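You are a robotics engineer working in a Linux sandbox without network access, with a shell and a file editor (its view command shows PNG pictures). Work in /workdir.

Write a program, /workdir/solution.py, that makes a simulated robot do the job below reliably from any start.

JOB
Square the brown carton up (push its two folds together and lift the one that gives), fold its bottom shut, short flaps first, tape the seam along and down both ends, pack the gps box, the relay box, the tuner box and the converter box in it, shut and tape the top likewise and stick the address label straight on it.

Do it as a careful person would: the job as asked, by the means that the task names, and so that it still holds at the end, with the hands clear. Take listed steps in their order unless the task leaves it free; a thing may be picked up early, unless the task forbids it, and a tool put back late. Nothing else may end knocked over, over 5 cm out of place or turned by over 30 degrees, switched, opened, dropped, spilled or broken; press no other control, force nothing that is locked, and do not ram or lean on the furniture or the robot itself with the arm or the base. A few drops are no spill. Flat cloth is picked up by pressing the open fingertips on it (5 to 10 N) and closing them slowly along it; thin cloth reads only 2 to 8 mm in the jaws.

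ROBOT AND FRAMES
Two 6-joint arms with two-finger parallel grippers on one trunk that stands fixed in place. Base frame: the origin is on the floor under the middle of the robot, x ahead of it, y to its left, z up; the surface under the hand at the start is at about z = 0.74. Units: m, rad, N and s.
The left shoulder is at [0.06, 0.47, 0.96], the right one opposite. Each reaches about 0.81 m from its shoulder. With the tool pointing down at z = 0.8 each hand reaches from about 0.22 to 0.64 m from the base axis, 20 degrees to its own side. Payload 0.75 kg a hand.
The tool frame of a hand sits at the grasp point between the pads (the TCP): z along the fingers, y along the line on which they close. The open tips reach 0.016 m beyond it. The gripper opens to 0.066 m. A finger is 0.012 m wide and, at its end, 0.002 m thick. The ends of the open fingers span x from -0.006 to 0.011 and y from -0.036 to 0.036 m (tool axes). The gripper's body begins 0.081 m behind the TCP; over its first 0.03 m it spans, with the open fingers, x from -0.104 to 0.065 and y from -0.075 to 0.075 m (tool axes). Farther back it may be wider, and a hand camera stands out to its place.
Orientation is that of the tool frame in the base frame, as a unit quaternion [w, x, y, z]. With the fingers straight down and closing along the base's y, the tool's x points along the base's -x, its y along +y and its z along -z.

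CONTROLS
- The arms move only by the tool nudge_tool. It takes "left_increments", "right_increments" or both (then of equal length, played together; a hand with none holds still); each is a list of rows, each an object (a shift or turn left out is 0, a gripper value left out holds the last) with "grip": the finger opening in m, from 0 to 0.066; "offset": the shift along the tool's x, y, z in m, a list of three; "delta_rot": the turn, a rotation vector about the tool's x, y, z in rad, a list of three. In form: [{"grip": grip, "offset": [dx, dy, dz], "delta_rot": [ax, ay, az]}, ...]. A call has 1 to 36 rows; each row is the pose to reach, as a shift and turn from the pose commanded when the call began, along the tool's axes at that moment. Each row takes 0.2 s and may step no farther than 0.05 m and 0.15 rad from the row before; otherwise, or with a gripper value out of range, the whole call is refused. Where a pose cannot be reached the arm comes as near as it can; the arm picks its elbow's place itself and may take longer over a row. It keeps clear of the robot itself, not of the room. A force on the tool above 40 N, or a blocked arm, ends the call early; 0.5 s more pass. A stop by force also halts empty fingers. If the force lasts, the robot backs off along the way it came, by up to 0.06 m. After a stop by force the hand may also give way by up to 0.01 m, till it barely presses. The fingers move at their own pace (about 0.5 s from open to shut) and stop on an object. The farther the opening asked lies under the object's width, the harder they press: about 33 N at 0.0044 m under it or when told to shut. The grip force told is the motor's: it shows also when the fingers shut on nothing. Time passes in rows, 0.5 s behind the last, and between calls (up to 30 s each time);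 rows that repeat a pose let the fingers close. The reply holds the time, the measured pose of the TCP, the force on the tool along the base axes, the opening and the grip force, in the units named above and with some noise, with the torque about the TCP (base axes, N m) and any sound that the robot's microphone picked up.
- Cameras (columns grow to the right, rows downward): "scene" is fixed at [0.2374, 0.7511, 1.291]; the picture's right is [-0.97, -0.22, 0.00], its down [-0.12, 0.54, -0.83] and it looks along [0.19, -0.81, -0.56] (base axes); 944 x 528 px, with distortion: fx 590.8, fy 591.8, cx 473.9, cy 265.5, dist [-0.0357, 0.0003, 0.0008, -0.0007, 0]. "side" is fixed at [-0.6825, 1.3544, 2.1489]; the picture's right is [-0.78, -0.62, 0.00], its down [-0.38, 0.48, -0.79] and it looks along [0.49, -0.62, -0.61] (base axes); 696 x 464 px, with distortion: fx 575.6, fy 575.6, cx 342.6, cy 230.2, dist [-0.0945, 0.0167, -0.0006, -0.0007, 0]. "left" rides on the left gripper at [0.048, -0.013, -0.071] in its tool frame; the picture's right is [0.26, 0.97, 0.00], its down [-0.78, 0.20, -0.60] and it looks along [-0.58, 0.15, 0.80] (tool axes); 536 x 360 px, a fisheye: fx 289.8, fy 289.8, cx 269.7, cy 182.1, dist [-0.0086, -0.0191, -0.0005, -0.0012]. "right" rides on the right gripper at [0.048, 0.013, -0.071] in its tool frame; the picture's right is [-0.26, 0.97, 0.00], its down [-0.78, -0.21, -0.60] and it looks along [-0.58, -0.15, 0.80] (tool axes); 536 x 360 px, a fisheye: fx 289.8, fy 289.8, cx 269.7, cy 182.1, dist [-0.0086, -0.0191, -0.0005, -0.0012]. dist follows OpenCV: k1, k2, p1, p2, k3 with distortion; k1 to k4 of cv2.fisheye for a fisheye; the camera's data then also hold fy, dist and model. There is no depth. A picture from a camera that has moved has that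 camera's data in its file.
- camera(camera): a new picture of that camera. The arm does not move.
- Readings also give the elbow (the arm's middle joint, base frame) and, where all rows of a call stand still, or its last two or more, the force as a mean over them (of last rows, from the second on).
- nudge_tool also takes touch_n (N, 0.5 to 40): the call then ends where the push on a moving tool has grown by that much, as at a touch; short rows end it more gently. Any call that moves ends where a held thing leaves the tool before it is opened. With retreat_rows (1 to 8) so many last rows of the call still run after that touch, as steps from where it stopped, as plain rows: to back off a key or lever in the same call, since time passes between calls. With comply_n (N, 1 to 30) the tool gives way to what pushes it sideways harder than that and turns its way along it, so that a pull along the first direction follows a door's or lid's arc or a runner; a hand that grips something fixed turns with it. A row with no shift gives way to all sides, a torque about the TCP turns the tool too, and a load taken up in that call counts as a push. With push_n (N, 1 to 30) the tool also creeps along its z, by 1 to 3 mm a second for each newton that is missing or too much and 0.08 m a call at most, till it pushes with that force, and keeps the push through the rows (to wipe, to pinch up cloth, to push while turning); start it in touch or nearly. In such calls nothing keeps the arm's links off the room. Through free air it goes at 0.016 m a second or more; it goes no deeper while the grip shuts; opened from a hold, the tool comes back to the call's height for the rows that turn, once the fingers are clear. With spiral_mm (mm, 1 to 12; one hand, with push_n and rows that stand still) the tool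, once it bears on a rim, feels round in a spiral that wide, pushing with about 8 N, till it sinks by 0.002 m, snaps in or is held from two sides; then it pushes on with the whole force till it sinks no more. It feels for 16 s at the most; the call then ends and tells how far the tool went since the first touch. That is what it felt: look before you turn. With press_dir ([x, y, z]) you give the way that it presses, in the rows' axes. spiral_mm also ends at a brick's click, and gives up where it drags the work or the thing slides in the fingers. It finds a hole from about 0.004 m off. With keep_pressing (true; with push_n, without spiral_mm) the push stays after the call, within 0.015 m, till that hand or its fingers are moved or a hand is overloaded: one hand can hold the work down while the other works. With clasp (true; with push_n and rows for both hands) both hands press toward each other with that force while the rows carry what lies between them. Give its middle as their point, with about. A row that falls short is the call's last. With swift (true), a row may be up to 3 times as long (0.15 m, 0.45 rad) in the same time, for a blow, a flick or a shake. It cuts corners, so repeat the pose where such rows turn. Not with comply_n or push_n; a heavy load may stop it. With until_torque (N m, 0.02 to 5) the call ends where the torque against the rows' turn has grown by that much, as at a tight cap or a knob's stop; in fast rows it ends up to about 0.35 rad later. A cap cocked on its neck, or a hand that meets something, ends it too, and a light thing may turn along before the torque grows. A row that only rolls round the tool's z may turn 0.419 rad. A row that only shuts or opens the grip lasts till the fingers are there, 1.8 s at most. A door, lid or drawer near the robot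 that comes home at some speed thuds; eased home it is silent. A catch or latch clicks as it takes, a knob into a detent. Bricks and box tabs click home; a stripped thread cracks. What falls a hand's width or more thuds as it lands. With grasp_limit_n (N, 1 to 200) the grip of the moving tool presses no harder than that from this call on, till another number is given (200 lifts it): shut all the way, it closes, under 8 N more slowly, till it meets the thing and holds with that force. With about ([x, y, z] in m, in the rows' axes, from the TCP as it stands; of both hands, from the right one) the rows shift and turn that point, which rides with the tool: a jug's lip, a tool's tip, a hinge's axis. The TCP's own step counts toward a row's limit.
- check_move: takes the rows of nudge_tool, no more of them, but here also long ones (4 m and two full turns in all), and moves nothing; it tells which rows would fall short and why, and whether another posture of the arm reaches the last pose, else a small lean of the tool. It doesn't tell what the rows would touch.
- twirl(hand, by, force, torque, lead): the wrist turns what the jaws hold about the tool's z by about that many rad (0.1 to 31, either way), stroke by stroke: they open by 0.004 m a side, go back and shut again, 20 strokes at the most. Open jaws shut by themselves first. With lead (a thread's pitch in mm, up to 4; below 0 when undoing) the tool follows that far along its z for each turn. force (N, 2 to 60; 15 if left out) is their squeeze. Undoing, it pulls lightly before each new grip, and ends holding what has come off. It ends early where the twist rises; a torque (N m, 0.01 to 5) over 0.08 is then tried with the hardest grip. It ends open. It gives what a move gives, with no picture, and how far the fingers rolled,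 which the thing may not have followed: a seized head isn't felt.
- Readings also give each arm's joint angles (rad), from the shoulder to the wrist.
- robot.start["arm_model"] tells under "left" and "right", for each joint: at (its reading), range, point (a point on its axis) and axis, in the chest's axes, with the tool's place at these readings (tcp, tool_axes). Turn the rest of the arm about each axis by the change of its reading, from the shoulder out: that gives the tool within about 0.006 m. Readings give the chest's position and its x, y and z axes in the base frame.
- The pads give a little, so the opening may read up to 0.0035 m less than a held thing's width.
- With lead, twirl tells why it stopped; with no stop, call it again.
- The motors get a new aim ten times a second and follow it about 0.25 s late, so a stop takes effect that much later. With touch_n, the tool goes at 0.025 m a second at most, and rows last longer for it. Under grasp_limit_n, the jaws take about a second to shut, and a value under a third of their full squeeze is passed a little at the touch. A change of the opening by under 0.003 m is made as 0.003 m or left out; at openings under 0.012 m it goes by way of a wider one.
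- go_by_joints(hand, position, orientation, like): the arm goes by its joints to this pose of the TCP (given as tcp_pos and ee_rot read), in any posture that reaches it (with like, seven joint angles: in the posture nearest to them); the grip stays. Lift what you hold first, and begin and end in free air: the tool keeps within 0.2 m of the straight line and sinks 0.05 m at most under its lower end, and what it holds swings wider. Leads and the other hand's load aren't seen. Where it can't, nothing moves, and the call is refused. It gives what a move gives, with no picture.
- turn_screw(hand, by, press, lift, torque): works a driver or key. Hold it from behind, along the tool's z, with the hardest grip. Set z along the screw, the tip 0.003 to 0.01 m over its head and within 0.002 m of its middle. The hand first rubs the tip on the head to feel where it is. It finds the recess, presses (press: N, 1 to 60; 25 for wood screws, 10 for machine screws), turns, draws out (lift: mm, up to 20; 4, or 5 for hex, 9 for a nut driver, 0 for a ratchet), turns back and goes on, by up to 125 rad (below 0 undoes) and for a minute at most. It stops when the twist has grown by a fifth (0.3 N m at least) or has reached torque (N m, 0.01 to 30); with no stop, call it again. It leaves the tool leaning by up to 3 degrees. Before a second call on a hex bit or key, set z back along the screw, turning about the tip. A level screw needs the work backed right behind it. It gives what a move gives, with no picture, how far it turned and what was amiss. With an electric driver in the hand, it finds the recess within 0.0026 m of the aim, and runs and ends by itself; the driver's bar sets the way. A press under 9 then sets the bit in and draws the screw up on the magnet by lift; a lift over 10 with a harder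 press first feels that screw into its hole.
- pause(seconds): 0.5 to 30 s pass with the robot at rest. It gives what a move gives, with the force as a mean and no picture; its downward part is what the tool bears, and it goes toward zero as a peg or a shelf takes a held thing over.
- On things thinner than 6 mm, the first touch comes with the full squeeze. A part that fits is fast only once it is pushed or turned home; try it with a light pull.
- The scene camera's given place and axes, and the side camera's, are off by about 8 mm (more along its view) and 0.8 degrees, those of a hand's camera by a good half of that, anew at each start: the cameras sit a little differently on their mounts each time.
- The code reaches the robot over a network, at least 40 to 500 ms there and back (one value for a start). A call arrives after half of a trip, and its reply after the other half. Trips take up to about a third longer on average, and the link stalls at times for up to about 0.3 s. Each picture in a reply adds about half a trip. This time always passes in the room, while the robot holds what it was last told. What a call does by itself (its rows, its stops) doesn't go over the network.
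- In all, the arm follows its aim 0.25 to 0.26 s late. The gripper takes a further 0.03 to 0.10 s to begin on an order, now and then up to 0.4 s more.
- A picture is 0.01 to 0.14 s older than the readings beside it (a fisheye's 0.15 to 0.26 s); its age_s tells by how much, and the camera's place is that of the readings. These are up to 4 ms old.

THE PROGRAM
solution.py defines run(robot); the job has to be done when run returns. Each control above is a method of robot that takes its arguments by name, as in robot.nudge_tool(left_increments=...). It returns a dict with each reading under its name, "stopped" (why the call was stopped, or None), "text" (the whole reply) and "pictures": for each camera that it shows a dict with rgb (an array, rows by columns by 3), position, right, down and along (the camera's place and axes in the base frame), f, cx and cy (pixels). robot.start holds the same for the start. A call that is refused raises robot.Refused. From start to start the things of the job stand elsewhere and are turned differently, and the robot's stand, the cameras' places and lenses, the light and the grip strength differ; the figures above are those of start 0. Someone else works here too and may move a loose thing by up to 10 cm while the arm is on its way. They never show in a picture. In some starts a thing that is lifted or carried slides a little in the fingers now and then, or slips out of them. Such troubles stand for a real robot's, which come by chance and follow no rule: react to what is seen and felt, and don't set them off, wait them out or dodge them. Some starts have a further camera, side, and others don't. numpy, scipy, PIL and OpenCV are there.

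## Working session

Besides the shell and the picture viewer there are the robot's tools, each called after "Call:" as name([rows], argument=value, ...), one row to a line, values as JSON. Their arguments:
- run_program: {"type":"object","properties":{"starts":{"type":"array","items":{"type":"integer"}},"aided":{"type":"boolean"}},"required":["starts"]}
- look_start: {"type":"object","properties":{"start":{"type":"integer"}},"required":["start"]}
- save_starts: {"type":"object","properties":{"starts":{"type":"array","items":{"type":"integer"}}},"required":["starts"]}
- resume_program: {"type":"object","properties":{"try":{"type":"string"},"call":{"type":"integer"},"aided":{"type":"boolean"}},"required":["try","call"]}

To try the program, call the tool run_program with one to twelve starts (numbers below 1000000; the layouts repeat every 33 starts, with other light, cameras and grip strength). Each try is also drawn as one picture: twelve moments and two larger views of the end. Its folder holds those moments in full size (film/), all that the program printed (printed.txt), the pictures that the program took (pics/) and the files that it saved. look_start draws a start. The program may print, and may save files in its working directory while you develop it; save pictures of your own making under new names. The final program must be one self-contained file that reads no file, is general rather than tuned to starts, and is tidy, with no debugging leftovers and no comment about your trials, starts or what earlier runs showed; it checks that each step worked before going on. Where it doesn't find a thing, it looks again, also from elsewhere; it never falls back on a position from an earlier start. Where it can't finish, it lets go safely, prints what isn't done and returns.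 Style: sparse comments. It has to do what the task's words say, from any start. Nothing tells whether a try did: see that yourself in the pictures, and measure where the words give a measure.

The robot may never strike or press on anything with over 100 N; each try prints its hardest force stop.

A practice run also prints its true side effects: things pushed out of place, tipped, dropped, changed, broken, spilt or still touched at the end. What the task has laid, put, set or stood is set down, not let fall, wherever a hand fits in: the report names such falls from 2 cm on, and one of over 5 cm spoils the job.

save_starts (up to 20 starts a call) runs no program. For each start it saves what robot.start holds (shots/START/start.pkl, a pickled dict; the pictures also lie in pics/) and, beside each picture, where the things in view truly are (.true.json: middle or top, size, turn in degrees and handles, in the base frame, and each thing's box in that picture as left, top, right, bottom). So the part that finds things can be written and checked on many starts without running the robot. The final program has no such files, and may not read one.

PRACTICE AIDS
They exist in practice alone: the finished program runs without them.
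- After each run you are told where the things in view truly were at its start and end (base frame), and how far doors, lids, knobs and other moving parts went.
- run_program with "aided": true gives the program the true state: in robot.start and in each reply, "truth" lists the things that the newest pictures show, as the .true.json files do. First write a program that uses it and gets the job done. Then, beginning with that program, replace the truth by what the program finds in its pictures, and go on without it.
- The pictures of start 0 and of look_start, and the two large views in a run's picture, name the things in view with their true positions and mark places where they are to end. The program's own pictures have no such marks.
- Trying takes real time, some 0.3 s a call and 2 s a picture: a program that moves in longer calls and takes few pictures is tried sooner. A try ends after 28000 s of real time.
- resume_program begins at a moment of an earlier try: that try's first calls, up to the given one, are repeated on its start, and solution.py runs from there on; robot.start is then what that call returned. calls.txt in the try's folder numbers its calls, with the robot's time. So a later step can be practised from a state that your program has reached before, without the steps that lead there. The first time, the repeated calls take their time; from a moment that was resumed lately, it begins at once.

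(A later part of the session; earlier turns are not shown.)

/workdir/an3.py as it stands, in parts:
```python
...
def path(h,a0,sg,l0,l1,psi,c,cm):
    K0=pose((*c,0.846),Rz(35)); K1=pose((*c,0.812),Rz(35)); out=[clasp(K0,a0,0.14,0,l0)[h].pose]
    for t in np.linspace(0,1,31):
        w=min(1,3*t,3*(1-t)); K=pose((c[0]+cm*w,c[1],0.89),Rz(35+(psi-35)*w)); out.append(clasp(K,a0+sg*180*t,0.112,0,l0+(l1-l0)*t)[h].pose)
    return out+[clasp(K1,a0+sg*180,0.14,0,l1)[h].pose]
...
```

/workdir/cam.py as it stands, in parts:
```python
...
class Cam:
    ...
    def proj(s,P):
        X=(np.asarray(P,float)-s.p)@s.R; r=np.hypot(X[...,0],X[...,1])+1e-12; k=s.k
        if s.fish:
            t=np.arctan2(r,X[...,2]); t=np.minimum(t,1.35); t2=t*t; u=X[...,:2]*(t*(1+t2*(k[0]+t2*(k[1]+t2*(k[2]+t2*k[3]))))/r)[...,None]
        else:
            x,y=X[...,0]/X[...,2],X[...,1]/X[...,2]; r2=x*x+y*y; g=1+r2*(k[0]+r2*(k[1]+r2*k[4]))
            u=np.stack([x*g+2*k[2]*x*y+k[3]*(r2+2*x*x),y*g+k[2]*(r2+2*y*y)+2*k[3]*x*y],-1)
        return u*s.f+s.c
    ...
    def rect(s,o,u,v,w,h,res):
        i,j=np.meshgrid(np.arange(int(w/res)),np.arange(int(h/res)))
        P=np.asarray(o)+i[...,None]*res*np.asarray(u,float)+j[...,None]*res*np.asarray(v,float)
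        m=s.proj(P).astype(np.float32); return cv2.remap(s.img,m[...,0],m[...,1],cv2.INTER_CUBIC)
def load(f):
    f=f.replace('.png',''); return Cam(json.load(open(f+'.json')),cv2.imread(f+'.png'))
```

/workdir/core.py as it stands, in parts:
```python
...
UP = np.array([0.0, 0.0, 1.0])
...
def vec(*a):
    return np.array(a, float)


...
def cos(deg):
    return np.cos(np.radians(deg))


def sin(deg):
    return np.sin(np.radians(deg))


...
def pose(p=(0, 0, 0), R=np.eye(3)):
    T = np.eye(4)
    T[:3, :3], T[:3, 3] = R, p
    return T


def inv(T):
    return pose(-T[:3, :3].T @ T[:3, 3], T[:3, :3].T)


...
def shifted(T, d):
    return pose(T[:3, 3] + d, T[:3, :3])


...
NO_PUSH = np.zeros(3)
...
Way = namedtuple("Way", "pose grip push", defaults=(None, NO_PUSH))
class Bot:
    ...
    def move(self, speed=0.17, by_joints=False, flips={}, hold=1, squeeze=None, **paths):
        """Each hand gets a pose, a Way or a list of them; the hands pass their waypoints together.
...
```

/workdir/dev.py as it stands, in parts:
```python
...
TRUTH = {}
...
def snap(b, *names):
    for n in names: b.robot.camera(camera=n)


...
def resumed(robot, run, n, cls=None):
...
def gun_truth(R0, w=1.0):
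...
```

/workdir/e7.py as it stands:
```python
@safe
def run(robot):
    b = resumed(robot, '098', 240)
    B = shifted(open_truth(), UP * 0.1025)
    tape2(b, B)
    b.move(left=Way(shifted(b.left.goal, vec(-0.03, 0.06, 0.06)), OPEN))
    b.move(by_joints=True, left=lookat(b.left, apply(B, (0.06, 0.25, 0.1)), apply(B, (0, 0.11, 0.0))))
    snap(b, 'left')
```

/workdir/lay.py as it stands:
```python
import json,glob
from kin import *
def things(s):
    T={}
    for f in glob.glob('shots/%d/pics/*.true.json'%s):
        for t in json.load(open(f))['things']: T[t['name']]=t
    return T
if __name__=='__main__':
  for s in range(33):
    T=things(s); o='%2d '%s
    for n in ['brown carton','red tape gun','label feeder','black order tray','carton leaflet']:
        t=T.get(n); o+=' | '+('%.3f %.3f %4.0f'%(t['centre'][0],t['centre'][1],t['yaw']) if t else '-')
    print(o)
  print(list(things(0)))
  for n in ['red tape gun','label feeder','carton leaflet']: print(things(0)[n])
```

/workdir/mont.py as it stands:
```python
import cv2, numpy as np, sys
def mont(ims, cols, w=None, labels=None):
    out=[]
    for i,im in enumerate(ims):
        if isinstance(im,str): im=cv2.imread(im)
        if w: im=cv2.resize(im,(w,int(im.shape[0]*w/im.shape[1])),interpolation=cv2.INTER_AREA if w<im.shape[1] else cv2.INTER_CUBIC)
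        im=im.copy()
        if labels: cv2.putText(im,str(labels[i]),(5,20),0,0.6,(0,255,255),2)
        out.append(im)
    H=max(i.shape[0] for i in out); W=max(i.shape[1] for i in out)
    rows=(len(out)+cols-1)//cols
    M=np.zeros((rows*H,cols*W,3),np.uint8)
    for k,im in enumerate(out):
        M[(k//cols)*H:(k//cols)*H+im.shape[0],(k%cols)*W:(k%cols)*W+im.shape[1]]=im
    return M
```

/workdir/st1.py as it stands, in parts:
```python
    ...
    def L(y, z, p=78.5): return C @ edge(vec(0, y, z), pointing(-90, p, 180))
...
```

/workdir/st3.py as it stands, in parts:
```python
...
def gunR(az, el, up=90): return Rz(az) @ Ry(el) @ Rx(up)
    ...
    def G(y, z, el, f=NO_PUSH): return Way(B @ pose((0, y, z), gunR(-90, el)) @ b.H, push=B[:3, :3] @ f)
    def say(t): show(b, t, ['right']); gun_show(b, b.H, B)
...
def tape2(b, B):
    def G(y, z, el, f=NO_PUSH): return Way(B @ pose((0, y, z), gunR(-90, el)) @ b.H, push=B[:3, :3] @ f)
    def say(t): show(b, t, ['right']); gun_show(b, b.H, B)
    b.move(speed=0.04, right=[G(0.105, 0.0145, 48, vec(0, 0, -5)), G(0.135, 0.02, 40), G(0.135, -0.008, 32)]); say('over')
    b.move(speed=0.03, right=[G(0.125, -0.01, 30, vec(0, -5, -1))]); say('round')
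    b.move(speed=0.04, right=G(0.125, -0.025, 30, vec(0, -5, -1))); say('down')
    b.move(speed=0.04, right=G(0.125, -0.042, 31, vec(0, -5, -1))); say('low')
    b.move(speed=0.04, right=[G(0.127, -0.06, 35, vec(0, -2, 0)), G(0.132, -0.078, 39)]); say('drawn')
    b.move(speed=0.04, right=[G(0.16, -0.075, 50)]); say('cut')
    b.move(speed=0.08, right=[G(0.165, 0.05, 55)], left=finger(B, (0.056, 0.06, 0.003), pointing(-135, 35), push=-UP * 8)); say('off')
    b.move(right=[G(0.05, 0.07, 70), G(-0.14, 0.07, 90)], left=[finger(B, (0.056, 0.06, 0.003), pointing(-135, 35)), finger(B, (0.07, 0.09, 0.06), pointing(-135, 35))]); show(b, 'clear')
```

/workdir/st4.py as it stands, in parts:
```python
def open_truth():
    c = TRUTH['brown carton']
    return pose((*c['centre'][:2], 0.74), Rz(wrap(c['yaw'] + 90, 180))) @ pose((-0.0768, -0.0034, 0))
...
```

```bash
cd /workdir; cat cam.py lp.py fv.py dry.py mk; ls runs | tail -12; cat runs/104_start34/printed.txt | cut -c1-200
```

```text
import json
from kin import *
class Cam:
    def __init__(s,d,img=None):
        s.p=np.array(d['position'],float); M=np.column_stack([d['right'],d['down'],d['along']]); U,_,V=np.linalg.svd(M); s.R=U@V
        s.f=np.array([d['f'],d.get('fy',d['f'])]); s.c=np.array([d['cx'],d['cy']]); s.k=np.array(d['dist'],float); s.fish=d['model']=='fisheye'; s.img=img
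    def proj(s,P):
        X=(np.asarray(P,float)-s.p)@s.R; r=np.hypot(X[...,0],X[...,1])+1e-12; k=s.k
        if s.fish:
            t=np.arctan2(r,X[...,2]); t=np.minimum(t,1.35); t2=t*t; u=X[...,:2]*(t*(1+t2*(k[0]+t2*(k[1]+t2*(k[2]+t2*k[3]))))/r)[...,None]
        else:
            x,y=X[...,0]/X[...,2],X[...,1]/X[...,2]; r2=x*x+y*y; g=1+r2*(k[0]+r2*(k[1]+r2*k[4]))
            u=np.stack([x*g+2*k[2]*x*y+k[3]*(r2+2*x*x),y*g+k[2]*(r2+2*y*y)+2*k[3]*x*y],-1)
        return u*s.f+s.c
    def ray(s,uv):
        u=(np.asarray(uv,float)-s.c)/s.f; k=s.k
        if s.fish:
            r=np.hypot(u[...,0],u[...,1])+1e-12; t=r.copy()
            for _ in range(10): t2=t*t; t=r/(1+t2*(k[0]+t2*(k[1]+t2*(k[2]+t2*k[3]))))
            d=np.concatenate([u*(np.sin(t)/r)[...,None],np.cos(t)[...,None]],-1)
        else:
            x=u.copy()
            for _ in range(8):
                r2=(x*x).sum(-1); a,b=x[...,0],x[...,1]
                x=(u-np.stack([2*k[2]*a*b+k[3]*(r2+2*a*a),k[2]*(r2+2*b*b)+2*k[3]*a*b],-1))/(1+r2*(k[0]+r2*(k[1]+r2*k[4])))[...,None]
            d=np.concatenate([x,np.ones(x.shape[:-1]+(1,))],-1); d/=np.linalg.norm(d,axis=-1,keepdims=True)
        return d@s.R.T
    def at_z(s,uv,z):
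        d=s.ray(uv); return s.p+d*((z-s.p[2])/d[...,2])[...,None]
    def rect(s,o,u,v,w,h,res):
        i,j=np.meshgrid(np.arange(int(w/res)),np.arange(int(h/res)))
        P=np.asarray(o)+i[...,None]*res*np.asarray(u,float)+j[...,None]*res*np.asarray(v,float)
        m=s.proj(P).astype(np.float32); return cv2.remap(s.img,m[...,0],m[...,1],cv2.INTER_CUBIC)
def load(f):
    f=f.replace('.png',''); return Cam(json.load(open(f+'.json')),cv2.imread(f+'.png'))
# last N pictures of the newest (or given) run -> v/a.png :  lp.py N cols zoom [filter] [run]
import cv2,glob,sys,numpy as np
n,c,z=int(sys.argv[1]),int(sys.argv[2]),float(sys.argv[3]); fl=sys.argv[4] if len(sys.argv)>4 else ''
r=sorted(glob.glob('runs/%s*'%(sys.argv[5] if len(sys.argv)>5 else '')))[-1]
fs=[f for f in sorted(glob.glob(r+'/pics/*.png')) if fl in f.split('/')[-1]][-n:]; print(r,[f.split('/')[-1] for f in fs])
ims=[cv2.resize(cv2.imread(f),(int(536*z),int(360*z)),interpolation=cv2.INTER_AREA if z<1 else cv2.INTER_CUBIC) for f in fs]
while len(ims)%c: ims.append(ims[0]*0)
cv2.imwrite('v/a.png',np.vstack([np.hstack(ims[i:i+c]) for i in range(0,len(ims),c)]))
import sys,glob,cv2
from mont import *
# fv.py run idx,idx.. cols x0 y0 x1 y1 zoom
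run=sorted(glob.glob('runs/%s*'%sys.argv[1]))[-1]; f=sorted(glob.glob(run+'/film/*.png'))
f=[f[int(i)] for i in sys.argv[2].split(',')]; c=int(sys.argv[3]); x0,y0,x1,y1=map(int,sys.argv[4:8]); z=float(sys.argv[8])
print(cv2.imread(f[0]).shape)
cv2.imwrite('v/a.png',mont([cv2.resize((255*(cv2.imread(x)[y0:y1,x0:x1]/255.)**0.7).astype('uint8'),None,fx=z,fy=z,interpolation=cv2.INTER_CUBIC) for x in f],c,None,[x.split('/')[-1][:-4] for x in f]))
# kinematic dry run of solution.py:  dry.py [run call]
import sys,pickle,glob,runpy,numpy as np,os
G=runpy.run_path('/workdir/solution.py'); globals().update(G)
class Fake:
    class Refused(Exception): pass
    def __init__(s):
        s.start=pickle.load(open('/workdir/shots/1/start.pkl','rb')); s.t=0; s.log=[]; s.full=[]
        import lay; s.truth=list(lay.things(1).values())
        s.q={h:np.delete(s.start[h+'_joint angles'],2) for h in HANDS}; s.g={h:0.066 for h in HANDS}
        s.cmd={h:forward(h,s.q[h]) for h in HANDS}
        if len(sys.argv)>2:
            e=[e for e in pickle.load(open(glob.glob('/workdir/runs/%s*/states.pkl'%sys.argv[1])[0],'rb')) if e[0]<=int(sys.argv[2])][-1]
            d=loads(e[2]); s.truth=list(e[3].values())
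            for h in HANDS: s.q[h]=d['arm'][h].read; s.cmd[h]=d['arm'][h].sent
        s.start=s.reply()
    def reply(s):
        r=dict(s.start); r.update(t=s.t,truth=s.truth,stopped=None)
        for h in HANDS: r[h+'_joint angles']=np.insert(s.q[h],2,0).tolist(); r[h+'_gripper_width']=s.g[h]
        return r
    def go(s,h,T):
        c=[inverse(h,T,f) for f in (1,-1)]
        if c[0] is None: print('DRY out of reach',h,T[:3,3]); return
        q=min(c,key=lambda q:np.abs(q-s.q[h]).sum())+SAG[0]+SAG[1]*own_weight(h,s.q[h])
        if np.abs(q-s.q[h]).max()>0.3: print('DRY jump',h,s.q[h],q)
        s.q[h]=q; s.cmd[h]=T; s.full.append((h,s.t,q)); s.log.append((h,s.t,own_weight(h,q)[1],abs(q[4]),abs(q[3]),abs(q[5])))
    def go_by_joints(s,hand,position,orientation,like):
        w,x,y,z=orientation; s.q[hand]=np.delete(like,2); s.go(hand,pose(position,Rotation.from_quat([x,y,z,w]).as_matrix())); s.t+=1; return s.reply()
    def nudge_tool(s,**k):
        for h in HANDS:
            rows=k.get(h+'_increments'); T0=s.cmd[h]
            for r in rows or []:
                T=T0@pose(r['offset'],rot(r['delta_rot'])); d=gap(T,s.cmd[h])
                if d[0]>0.05 or d[1]>0.15: print('DRY row too long',h,d)
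                s.go(h,T); s.g[h]=r.get('grip',s.g[h])
            if rows: n=len(rows)
        s.t+=n*0.2+0.7; return s.reply()
    def camera(s,**k): return s.reply()
    def pause(s,**k): return s.reply()
f=Fake(); os.chdir('/tmp'); run(f)

for h in HANDS:
    L=np.array([l[1:] for l in f.log if l[0]==h])
    if len(L): print(h,'moment %.1f@%d'%(L[:,1].max(),L[L[:,1].argmax(),0]),'|q4|min %.2f@%d'%(L[:,2].min(),L[L[:,2].argmin(),0]),'q3max %.2f@%d'%(L[:,3].max(),L[L[:,3].argmax(),0]),'q5max %.2f@%d'%(L[:,4].max(),L[L[:,4].argmax(),0]))
if os.environ.get('Q'):
    h,a,e=os.environ['Q'].split(); seen=None
    for l in f.full:
        if l[0]==h and float(a)<=l[1]<=float(e) and (seen is None or np.abs(l[2]-seen).max()>0.3): print('%.0f'%l[1],l[2].round(2)); seen=l[2]
#!/bin/bash
cat core.py dev.py $@ > solution.py
093_start34
094_start34
095_start34
096_start34
097_start34
098_start34
099_start34
100_start34
101_start34
102_start34
103_start34
104_start34
over [241 t496] r0,1,1 F0,-6,-3 | kbf=90 ktf=90 fbf=90 ftf=90 lbf=90 ltf=90 lw=88 473,-6,792 y-55 t90
   roller [ -8. 135.  -7.] el 32 off [-2.  1.  7.] [ 0. -1.  0.] w21.6 [0.32, 0.06, -0.1]
EXTRA rip
round [242 t498] r-3,2,3 F-3,3,-2 |
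   roller [ -8. 127. -17.] el 32 off [-3. -8.  8.] [ 0. -1. -2.] w21.9 [0.57, 0.44, 0.1]
down [243 t499] r-3,2,2 F-3,1,-2 |
   roller [ -8. 127. -31.] el 31 off [-3. -7.  8.] [ 0. -1. -2.] w22.2 [0.56, 0.54, 0.0]
low [244 t500] r-4,2,3 F-2,2,-2 |
   roller [ -8. 126. -48.] el 32 off [-4. -8.  8.] [ 0. -1. -2.] w22.2 [0.54, 0.56, 0.07]
drawn [245 t502] r-4,2,1 F0,-1,-2 |
   roller [ -7. 137. -83.] el 41 off [ -4. -10.   7.] [ 0. -1. -3.] w22.2 [0.25, 0.18, -0.02]
cut [246 t504] r0,0,4 F1,7,-8 |
   roller [ -9. 168. -81.] el 52 off [-4. -8.  7.] [ 0. -1. -2.] w22.2 [0.24, 0.0, -0.07]
off [247 t507] r0,-1,4 F0,1,-7 |
   roller [ -8. 175.  44.] el 57 off [-3. -8.  7.] [ 0. -1. -2.] w22.2 [0.22, 0.03, -0.09]
EXTRA snap
clear [248 t511] l1,1,0 F4,-2,-2 r0,2,3 F-2,-1,-6 |
```

View /workdir/start0/pics/000_scene.png

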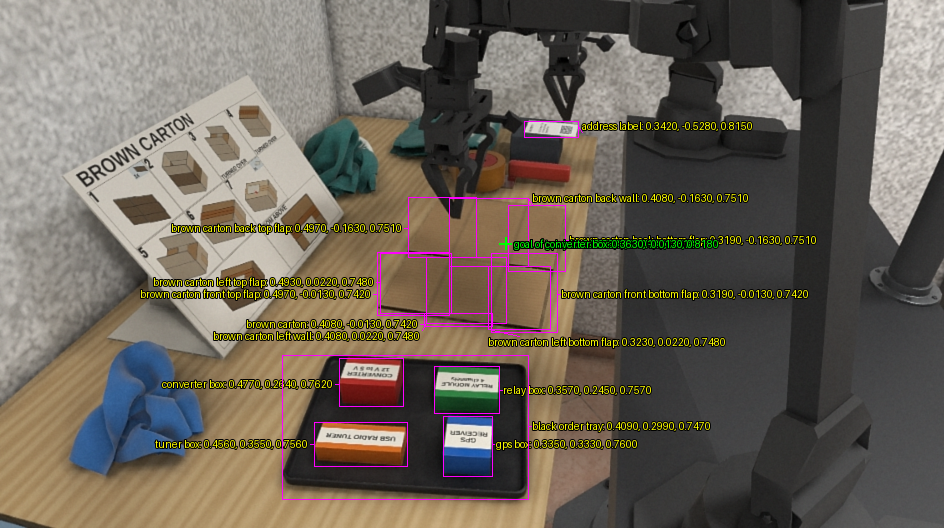

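```bash
cd /workdir && ls runs/104_start34/pics | tail -4; ls runs/103_start34/pics | tail -3; cat > v/m.py <<'E'
import sys; sys.path.insert(0,'.')
from cam import *
import glob
ims=[]
for r in ('103','104'):
    f=sorted(glob.glob('runs/%s*/pics/*left.png'%r))[-1]; c=load(f)
    psi=np.radians(35); X=np.array([np.cos(psi),np.sin(psi),0]); Y=np.array([-X[1],X[0],0])
    o=np.array([0.348,0.040,0.74])+X*0.1+np.array([0,0,0.13])
    im=c.rect(o,-X,[0,0,-1],0.2,0.14,0.0005); ims.append(np.vstack([im,cv2.resize(c.img,(400,269))]))
cv2.imwrite('v/a.png',np.hstack(ims))
E
python3 v/m.py
```

```text
305_left.json
305_left.png
304_left.json
304_left.png
```

View /workdir/v/a.png

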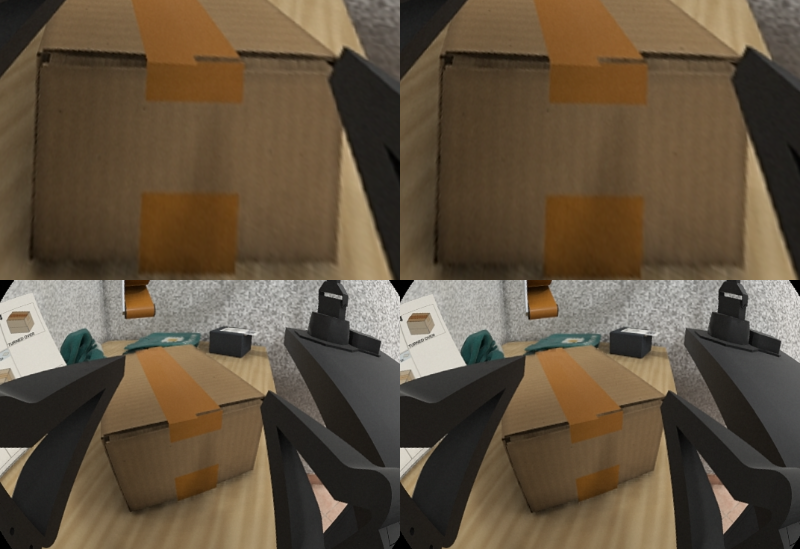

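```bash
cd /workdir && python3 - <<'E'
s=open('st3.py').read()
a=s.index("    b.move(speed=0.04, right=G(0.125, -0.025"); e=s.index("    b.move(speed=0.08, right=[G(0.165")
s=s[:a]+"""    for z, el in ((-0.025, 30), (-0.04, 30), (-0.052, 31), (-0.064, 34), (-0.076, 37)):
        b.move(speed=0.04, right=G(0.125, z, el, vec(0, -6, -1))); say('down'); snap(b, 'left') if z < -0.07 else 0
    b.move(speed=0.04, right=[G(0.125, -0.078, 46, vec(0, -5, 0)), G(0.128, -0.078, 57, vec(0, -3, 0))]); say('cut')
    b.move(speed=0.04, right=[G(0.15, -0.07, 60)]); say('away')
"""+s[e:]
open('st3.py','w').write(s)
E
./mk st1.py st2.py st3.py st4.py e7.py; python3 dry.py 098 240 | cut -c1-150 | grep -v '\[[0-9]* t'
```

```text
left moment 12.0@20 |q4|min 0.88@17 q3max 2.05@24 q5max 3.01@25
right moment 13.7@0 |q4|min 0.46@20 q3max 1.39@17 q5max 2.18@4
```

Call:
resume_program(try="098_start34", call=240, aided=true)

```text
start 34: the program ran to its end; ended at 523 s after 15 calls; force stops 0; side effects: pc gun is still touched; picture: runs/105_start34/film.png
truly, at the start (base frame, m): brown carton middle [0.462, 0.041, 0.742], turned -86.0 degrees; gps box middle [0.508, 0.296, 0.76], turned 106.0 degrees; brown carton inside top [0.418, 0.038, 0.818], turned -86.0 degrees; relay box middle [0.475, 0.381, 0.757], turned 106.0 degrees; tuner box middle [0.39, 0.26, 0.756], turned 106.0 degrees; converter box middle [0.358, 0.347, 0.762], turned 106.0 degrees; address label middle [0.334, -0.519, 0.815], turned -104.0 degrees; brown carton back bottom flap middle [0.385, -0.115, 0.751], turned to 0.0 degrees (shut 90.0, open 0.0); brown carton front bottom flap middle [0.373, 0.034, 0.742], turned to 0.0 degrees (shut 90.0, open 0.0); brown carton left bottom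 flap middle [0.375, 0.07, 0.748], turned to 0.0 degrees (shut 90.0, open 0.0); brown carton right bottom flap middle [0.392, -0.15, 0.744], turned to -0.0 degrees (shut 90.0, open 0.0); black order tray middle [0.43, 0.321, 0.747], turned 106.0 degrees; brown carton back wall middle [0.474, -0.108, 0.751], turned to 178.0 degrees (shut 90.0, open 0.0); brown carton left wall middle [0.459, 0.076, 0.748], turned to 2.0 degrees (shut 90.0, open 0.0); brown carton left top flap middle [0.544, 0.083, 0.748], turned to 0.0 degrees (shut 90.0, open 0.0); brown carton back top flap middle [0.562, -0.101, 0.751], turned to 0.0 degrees (shut 90.0, open 0.0)
truly, at the end (base frame, m): brown carton middle [0.473, -0.006, 0.792], turned -55.0 degrees; address label middle [0.334, -0.519, 0.815], turned -104.0 degrees; red tape gun middle [0.524, -0.206, 1.051], turned 51.0 degrees; brown carton left top flap middle [0.371, 0.009, 0.839], turned to 90.3 degrees (shut 90.0, open 0.0); brown carton left wall middle [0.348, 0.04, 0.792], turned to 87.5 degrees (shut 90.0, open 0.0); brown carton front top flap middle [0.442, -0.027, 0.843], turned to 90.3 degrees (shut 90.0, open 0.0); brown carton back top flap middle [0.382, -0.077, 0.843], turned to 90.1 degrees (shut 90.0, open 0.0); brown carton back wall middle [0.35, -0.098, 0.792], turned to 92.5 degrees (shut 90.0, open 0.0); brown carton back bottom flap middle [0.382, -0.077, 0.742], turned to 90.0 degrees (shut 90.0, open 0.0); black order tray middle [0.43, 0.321, 0.747], turned 106.0 degrees; carton leaflet middle [0.74, 0.08, 0.873], turned -95.0 degrees; teal t-shirt middle [0.779, -0.283, 0.775], its own corners (two of the hem, then the upper outer ends) [[0.86, -0.288, 0.742], [0.784, -0.306, 0.741], [0.763,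 -0.185, 0.741], [0.84, -0.356, 0.743]], the middle of its top edge [0.687, -0.231, 0.742], 17% lying open
truly, parts that move: brown carton back bottom flap turns from 90 (shut) to 0 (open) degrees: 0 at the start, 0 to 90 on the way, 90 at the end; brown carton front bottom flap turns from 90 (shut) to 0 (open) degrees: 0 at the start, 0 to 90 on the way, 90 at the end; brown carton left bottom flap turns from 90 (shut) to 0 (open) degrees: 0 at the start, 0 to 89.7 on the way, 89.7 at the end; brown carton right bottom flap turns from 90 (shut) to 0 (open) degrees: -0 at the start, -0 to -0 on the way, -0 at the end; brown carton back wall turns from 90 (shut) to 0 (open) degrees: 178 at the start, 92.5 to 178 on the way, 92.5 at the end; brown carton left wall turns from 90 (shut) to 0 (open) degrees: 2 at the start, 2 to 87.5 on the way, 87.5 at the end; brown carton left top flap turns from 90 (shut) to 0 (open) degrees: 0 at the start, 0 to 90.3 on the way, 90.3 at the end; brown carton back top flap turns from 90 (shut) to 0 (open) degrees: 0 at the start, 0 to 90.3 on the way, 90.1 at the end
over [241 t496] r0,0,0 F0,-7,-3 | kbf=90 ktf=90 fbf=90 ftf=90 lbf=90 ltf=90 lw=88 473,-6,792 y-55 t90
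   roller [ -6. 135.  -4.] el 31 off [-2.  3.  6.] [ 0. -1.  1.] w21.6 [0.26, 0.1, 0.14]
round [242 t498] r-3,2,2 F-2,6,-2 |
   roller [ -8. 128. -14.] el 31 off [-4. -6.  8.] [ 0. -1. -2.] w21.9 [0.56, 0.48, 0.06]
EXTRA rip
down [243 t499] r-5,3,5 F-3,0,-2 |
   roller [ -7. 127. -35.] el 32 off [ -5. -12.   7.] [ 0. -1. -3.] w22.2 [0.6, 0.57, -0.01]
EXTRA snap, rip
down [244 t500] r-5,4,6 F-3,-4,-2 |
   roller [ -9. 128. -53.] el 33 off [ -5. -15.   8.] [ 0. -1. -4.] w22.5 [0.58, 0.59, 0.06]
down [245 t502] r-7,4,4 F-3,2,-2 |
   roller [ -7. 125. -62.] el 34 off [ -4. -12.   8.] [ 0. -1. -4.] w22.5 [0.6, 0.54, -0.03]
EXTRA rip
down [246 t502] r-9,5,8 F-2,10,-8 |
   roller [ -9. 127. -79.] el 38 off [ -6. -18.  10.] [ 0. -2. -5.] w22.8 [0.63, 0.55, -0.06]
EXTRA rip
down [247 t504] r-10,5,7 F-2,11,-8 |
   roller [-10. 127. -89.] el 41 off [ -7. -18.  10.] [ 0. -2. -5.] w22.8 [0.58, 0.49, 0.06]
cut [249 t506] r11,-6,-4 F-2,10,-5 |
   roller [ -9. 150. -78.] el 60 off [ -5. -18.   7.] [ 0. -1. -5.] w22.8 [0.46, 0.17, -0.07]
away [250 t508] r1,0,-1 F0,-1,-7 |
   roller [ -6. 167. -73.] el 64 off [ -5. -18.   4.] [ 0. -1. -5.] w22.8 [0.24, -0.02, -0.05]
EXTRA snap
off [251 t511] r1,-1,2 F0,1,-8 |
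   roller [ -7. 184.  41.] el 61 off [ -4. -17.   5.] [ 0. -1. -5.] w22.8 [0.23, 0.07, 0.1]
clear [252 t515] l1,1,1 F5,-4,-2 r-1,0,3 F0,0,-6 |
```

```bash
cd /workdir && python3 lp.py 2 2 1.0
```

```text
runs/105_start34 ['301_left.png', '309_left.png']
```

View /workdir/v/a.png

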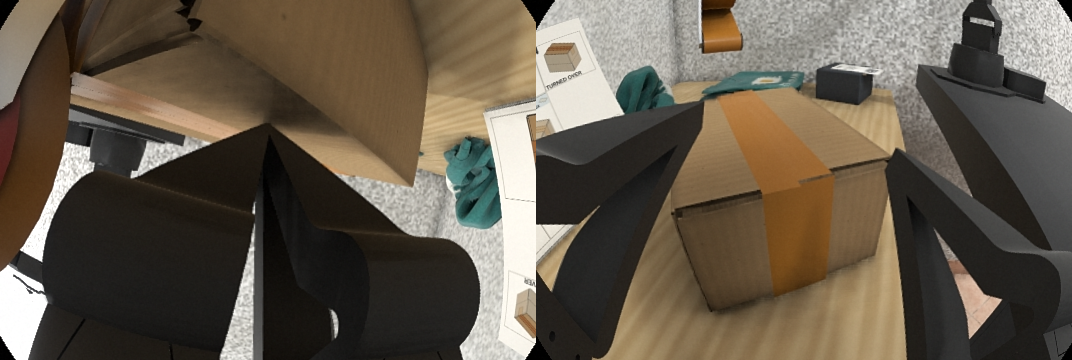

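```bash
cd /workdir && cat > v/m.py <<'E'
import sys; sys.path.insert(0,'.')
from cam import *
import glob
ims=[]
for r in sys.argv[1:]:
    f=sorted(glob.glob('runs/%s*/pics/*left.png'%r))[-1]; c=load(f)
    psi=np.radians(35); X=np.array([np.cos(psi),np.sin(psi),0]); Y=np.array([-X[1],X[0],0])
    o=np.array([0.348,0.040,0.74])+X*0.05+np.array([0,0,0.12])
    im=c.rect(o,-X,[0,0,-1],0.1,0.125,0.00025); ims.append(np.clip((im.astype(float)-20)*2,0,255).astype('uint8'))
cv2.imwrite('v/a.png',np.hstack(ims))
E
python3 v/m.py 104 105; grep -n "" runs/105_start34/calls.txt | sed -n 243,246p | cut -c1-300
```

```text
243:243 499.1 s nudge_tool
244:244 500.3 s nudge_tool
245:245 501.5 s nudge_tool
246:246 502.5 s nudge_tool
```

View /workdir/v/a.png

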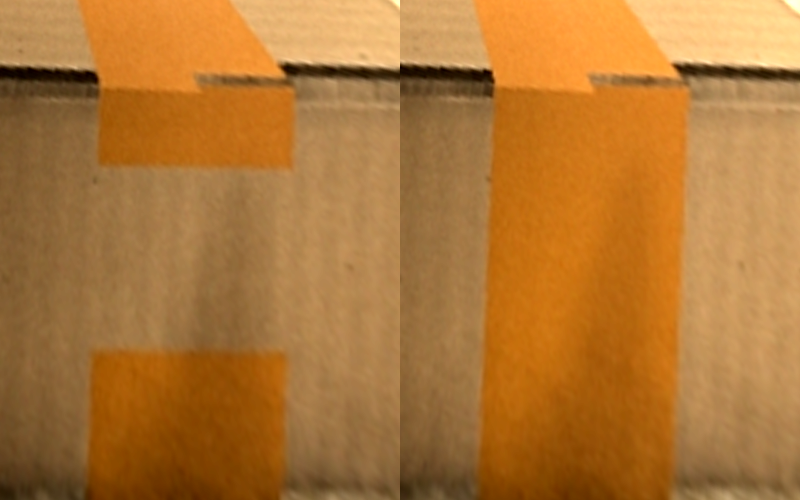

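```bash
cd /workdir && cat > v/g.py <<'E'
import sys; sys.path.insert(0,'.')
from cam import *
import pickle, glob
D=pickle.load(open('runs/026_start34/calib.pkl','rb'))
print(len(D), type(D[0]), [type(x) for x in D[0]])
import lay
t=lay.things(1)['red tape gun']; print(t)
y=np.radians(t['yaw']); X=np.array([np.cos(y),np.sin(y),0]); Y=np.array([-X[1],X[0],0])
O=np.array(t['centre'])+0.141*X-0.05*Y
best=[]
for i,d in enumerate(D):
    p=d[2]; c=Cam(p,p['rgb'][...,::-1].copy()); uv=c.proj(O); dd=np.linalg.norm(c.p-O); v=(c.p-O)/dd
    if 60<uv[0]<480 and 20<uv[1]<220: best.append((round(v[2],2),round(dd,2),i,uv.round()))
print(sorted(best)[::-1][:6])
ims=[]
for _,_,i,_ in sorted(best)[::-1][:2]:
    p=D[i][2]; c=Cam(p,p['rgb'][...,::-1].copy()); o=O-0.16*X+0.12*Y; o[2]=0.795
    ims.append((255*(c.rect(o,X,-Y,0.2,0.16,0.0004)/255.)**0.6).astype('uint8'))
cv2.imwrite('v/a.png',np.hstack(ims))
E
python3 v/g.py
```

```text
44 <class 'tuple'> [<class 'str'>, <class 'dict'>, <class 'dict'>, <class 'list'>, <class 'numpy.ndarray'>]
{'name': 'red tape gun', 'centre': [0.431, -0.304, 0.769], 'size': [0.307, 0.125, 0.058], 'yaw': -2.0, 'tilt': 0, 'foot_top_z': [0.74, 0.798], 'handles': [[0.337, -0.318, 0.769]], 'box': [-41, 50, -11, 133]}
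[(np.float64(0.83), np.float64(0.37), 42, array([415.,  74.])), (np.float64(0.58), np.float64(0.52), 25, array([329.,  68.])), (np.float64(0.57), np.float64(0.48), 24, array([401., 175.])), (np.float64(0.54), np.float64(0.59), 20, array([450.,  92.])), (np.float64(0.46), np.float64(0.74), 4, array([169., 179.])), (np.float64(0.44), np.float64(0.47), 23, array([382., 112.]))]
```

View /workdir/v/a.png

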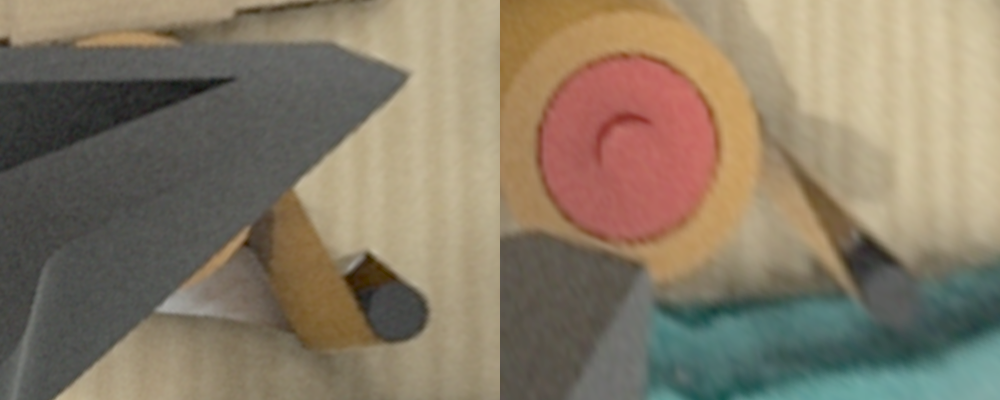

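```bash
cd /workdir && cat > e9.py <<'E'
@safe
def run(robot):
    b = resumed(robot, '098', 240)
    B = shifted(open_truth(), UP * 0.1025)
    def G(y, z, el, f=NO_PUSH): return Way(B @ pose((0, y, z), gunR(-90, el)) @ b.H, push=B[:3, :3] @ f)
    def say(t):
        Gn = gun_truth((b.right.at @ inv(b.H))[:3, :3], 0); L = inv(B) @ Gn
        print(t, (L[1:3, 3] * 1000).round(), 'el %.0f' % np.degrees(np.arctan2(-L[2, 0], L[2, 1])), ((inv(B) @ b.right.at @ inv(b.H))[1:3, 3] * 1000).round(1), TRUTH['brown carton left wall']['centre'][:2])
    b.move(speed=0.04, right=[G(0.105, 0.0145, 48, vec(0, 0, -5)), G(0.135, 0.02, 40), G(0.135, -0.008, 32)]); say('over')
    b.move(speed=0.03, right=[G(0.125, -0.01, 30, vec(0, -5, -1))]); say('round')
    for k in range(1, 12):
        b.move(speed=0.04, hold=0, right=G(0.125, -0.01 - 0.004 * k, 30, vec(0, -5.5, -1))); say('d')
        if k in (4, 7, 11): snap(b, 'scene')
    b.move(speed=0.04, right=[G(0.12, -0.056, 46, vec(0, -5, 0)), G(0.118, -0.058, 57, vec(0, -4, 0))]); say('cut')
    b.move(speed=0.04, right=[G(0.15, -0.06, 60)]); say('away'); snap(b, 'scene')
E
./mk st1.py st2.py st3.py st4.py e9.py
```

```text
(no output)
```

Call:
resume_program(try="098_start34", call=240, aided=true)

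```text
start 34: the program ran to its end; ended at 512 s after 19 calls; force stops 0; side effects: pc carton front top is still touched; pc gun is still touched; picture: runs/106_start34/film.png
truly, at the start (base frame, m): brown carton middle [0.462, 0.041, 0.742], turned -86.0 degrees; gps box middle [0.508, 0.296, 0.76], turned 106.0 degrees; brown carton inside top [0.418, 0.038, 0.818], turned -86.0 degrees; relay box middle [0.475, 0.381, 0.757], turned 106.0 degrees; tuner box middle [0.39, 0.26, 0.756], turned 106.0 degrees; converter box middle [0.358, 0.347, 0.762], turned 106.0 degrees; address label middle [0.334, -0.519, 0.815], turned -104.0 degrees; brown carton back bottom flap middle [0.385, -0.115, 0.751], turned to 0.0 degrees (shut 90.0, open 0.0); brown carton front bottom flap middle [0.373, 0.034, 0.742], turned to 0.0 degrees (shut 90.0, open 0.0); brown carton left bottom flap middle [0.375, 0.07, 0.748], turned to 0.0 degrees (shut 90.0, open 0.0); brown carton right bottom flap middle [0.392, -0.15, 0.744], turned to -0.0 degrees (shut 90.0, open 0.0); black order tray middle [0.43, 0.321, 0.747], turned 106.0 degrees; brown carton back wall middle [0.474, -0.108, 0.751], turned to 178.0 degrees (shut 90.0, open 0.0); brown carton left wall middle [0.459, 0.076, 0.748], turned to 2.0 degrees (shut 90.0, open 0.0); brown carton left top flap middle [0.544, 0.083, 0.748], turned to 0.0 degrees (shut 90.0, open 0.0); brown carton back top flap middle [0.562, -0.101, 0.751], turned to 0.0 degrees (shut 90.0, open 0.0)
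truly, at the end (base frame, m): brown carton middle [0.473, -0.006, 0.792], turned -55.0 degrees; relay box middle [0.399, 0.012, 0.76], turned 128.0 degrees; address label middle [0.334, -0.519, 0.815], turned -104.0 degrees; brown carton left top flap middle [0.371, 0.01, 0.839], turned to 90.3 degrees (shut 90.0, open 0.0); brown carton front top flap middle [0.442, -0.027, 0.843], turned to 90.3 degrees (shut 90.0, open 0.0); red tape gun middle [0.303, 0.095, 0.926], turned -57.0 degrees; brown carton left wall middle [0.348, 0.04, 0.792], turned to 87.5 degrees (shut 90.0, open 0.0); brown carton back top flap middle [0.382, -0.077, 0.843], turned to 90.2 degrees (shut 90.0, open 0.0); brown carton left bottom flap middle [0.371, 0.009, 0.745], turned to 89.7 degrees (shut 90.0, open 0.0); brown carton front bottom flap middle [0.442, -0.028, 0.742], turned to 90.0 degrees (shut 90.0, open 0.0); brown carton back wall middle [0.351, -0.098, 0.792], turned to 92.5 degrees (shut 90.0, open 0.0); black order tray middle [0.43, 0.321, 0.747], turned 106.0 degrees; carton leaflet middle [0.74, 0.08, 0.873], turned -95.0 degrees
truly, parts that move: brown carton back bottom flap turns from 90 (shut) to 0 (open) degrees: 0 at the start, 0 to 90 on the way, 90 at the end; brown carton front bottom flap turns from 90 (shut) to 0 (open) degrees: 0 at the start, 0 to 90 on the way, 90 at the end; brown carton left bottom flap turns from 90 (shut) to 0 (open) degrees: 0 at the start, 0 to 89.7 on the way, 89.7 at the end; brown carton right bottom flap turns from 90 (shut) to 0 (open) degrees: -0 at the start, -0 to -0 on the way, -0 at the end; brown carton back wall turns from 90 (shut) to 0 (open) degrees: 178 at the start, 92.5 to 178 on the way, 92.5 at the end; brown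 carton left wall turns from 90 (shut) to 0 (open) degrees: 2 at the start, 2 to 87.5 on the way, 87.5 at the end; brown carton left top flap turns from 90 (shut) to 0 (open) degrees: 0 at the start, 0 to 90.3 on the way, 90.3 at the end; brown carton back top flap turns from 90 (shut) to 0 (open) degrees: 0 at the start, 0 to 90.3 on the way, 90.2 at the end
over [135.  -7.] el 32 [133.9  -9.1] [0.348, 0.04]
round [128. -14.] el 31 [121.1  -9.4] [0.348, 0.04]
d [126. -21.] el 32 [119.2 -15.1] [0.348, 0.04]
EXTRA rip
d [127. -26.] el 32 [119.2 -20.3] [0.348, 0.04]
d [126. -30.] el 32 [118.3 -24. ] [0.348, 0.04]
d [127. -34.] el 32 [118.1 -26.3] [0.348, 0.04]
EXTRA rip
d [126. -37.] el 32 [118.3 -31.8] [0.348, 0.04]
d [126. -42.] el 32 [117.6 -35.9] [0.348, 0.04]
d [127. -49.] el 33 [117.4 -40.8] [0.348, 0.04]
d [127. -51.] el 33 [117.4 -43.5] [0.348, 0.04]
EXTRA snap, rip
d [126. -55.] el 32 [117.4 -49. ] [0.348, 0.04]
d [128. -61.] el 33 [117.8 -51.5] [0.348, 0.04]
d [127. -64.] el 33 [117.  -56.2] [0.348, 0.04]
cut [137. -59.] el 60 [119.1 -52.3] [0.348, 0.04]
away [169. -65.] el 65 [150.7 -60.6] [0.348, 0.04]
```

```bash
cd /workdir && for r in 084 085 086 098 101 102 103; do echo == $r; grep -A1 -E "EXTRA" runs/${r}_start34/printed.txt | grep -v '^--' | cut -c1-44 | tr '\n' ';' | cut -c1-900; echo; done; grep -h -A3 -B3 snap runs/085_start34/printed.txt | cut -c1-100; python3 lp.py 4 2 1.0 scene
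```

```text
== 084
EXTRA rip;up wall [93 t157] r0,-2,-2 F3,-3,-7 |;EXTRA rip;on top [94 t163] r0,0,2 F4,2,3 |;EXTRA rip, rip;along [95 t166] r-3,3,2 F-2,-3,5 |;EXTRA rip, rip, rip;end [100 t180] r-2,2,4 F0,-5,3 |;EXTRA rip;on wall [103 t186] r-8,2,11 F-1,9,-5 |;

== 085
EXTRA snap;50 [105 t190] r-7,2,12 F0,9,-6 | kbf=90 ktf=;

== 086

== 098
EXTRA rip;on wall [232 t466] r1,-1,3 F7,-3,-7 |;EXTRA snap, rip;up wall [233 t468] r1,-4,-1 F7,-2,-8 |;EXTRA rip;on top [234 t474] r1,0,0 F4,2,2 |;EXTRA rip, rip;along [235 t477] r-1,2,1 F-1,0,7 |;EXTRA rip, rip, rip;end [240 t492] r-3,3,4 F0,-5,2 |;EXTRA snap;off [247 t506] r1,-1,3 F-1,0,-8 |;

== 101
EXTRA rip;edge [241 t494] r6,0,11 F0,-5,-3 | ktf=90 fb;EXTRA snap;clear [248 t511] l1,1,0 F5,-4,-2 r0,1,2 F-2,;

== 102
EXTRA rip;edge [241 t494] r-2,2,3 F0,-6,0 | kbf=90 ktf;EXTRA rip;down [244 t500] r-21,7,-6 F0,-6,4 |;EXTRA rip, rip;cut [246 t504] r-17,6,-16 F0,5,4 dq[0.03 0.0;EXTRA rip;off [247 t507] r0,0,3 F0,0,-7 |;EXTRA snap;clear [248 t512] l1,1,1 F5,-4,-2 r0,2,3 F-1,;

== 103
EXTRA rip;down [243 t499] r-5,3,6 F-3,0,-2 |;EXTRA snap;cut [245 t503] r-1,1,7 F-2,10,-6 |;

EXTRA snap
50 [105 t190] r-7,2,12 F0,9,-6 | kbf=90 ktf=4 fbf=90 lbf=91 lw=87 rbf=90 355,-86,866 y-54 t90
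   roller [ -8. 128. -59.] el 52 off [ -4. -11.   7.] [ 0. -1. -3.] w22.2 [0.6, 0.3, -0.13]
57 [106 t191] r-3,1,8 F1,9,-4 |
runs/106_start34 ['300_scene.png', '304_scene.png', '309_scene.png', '312_scene.png']
```

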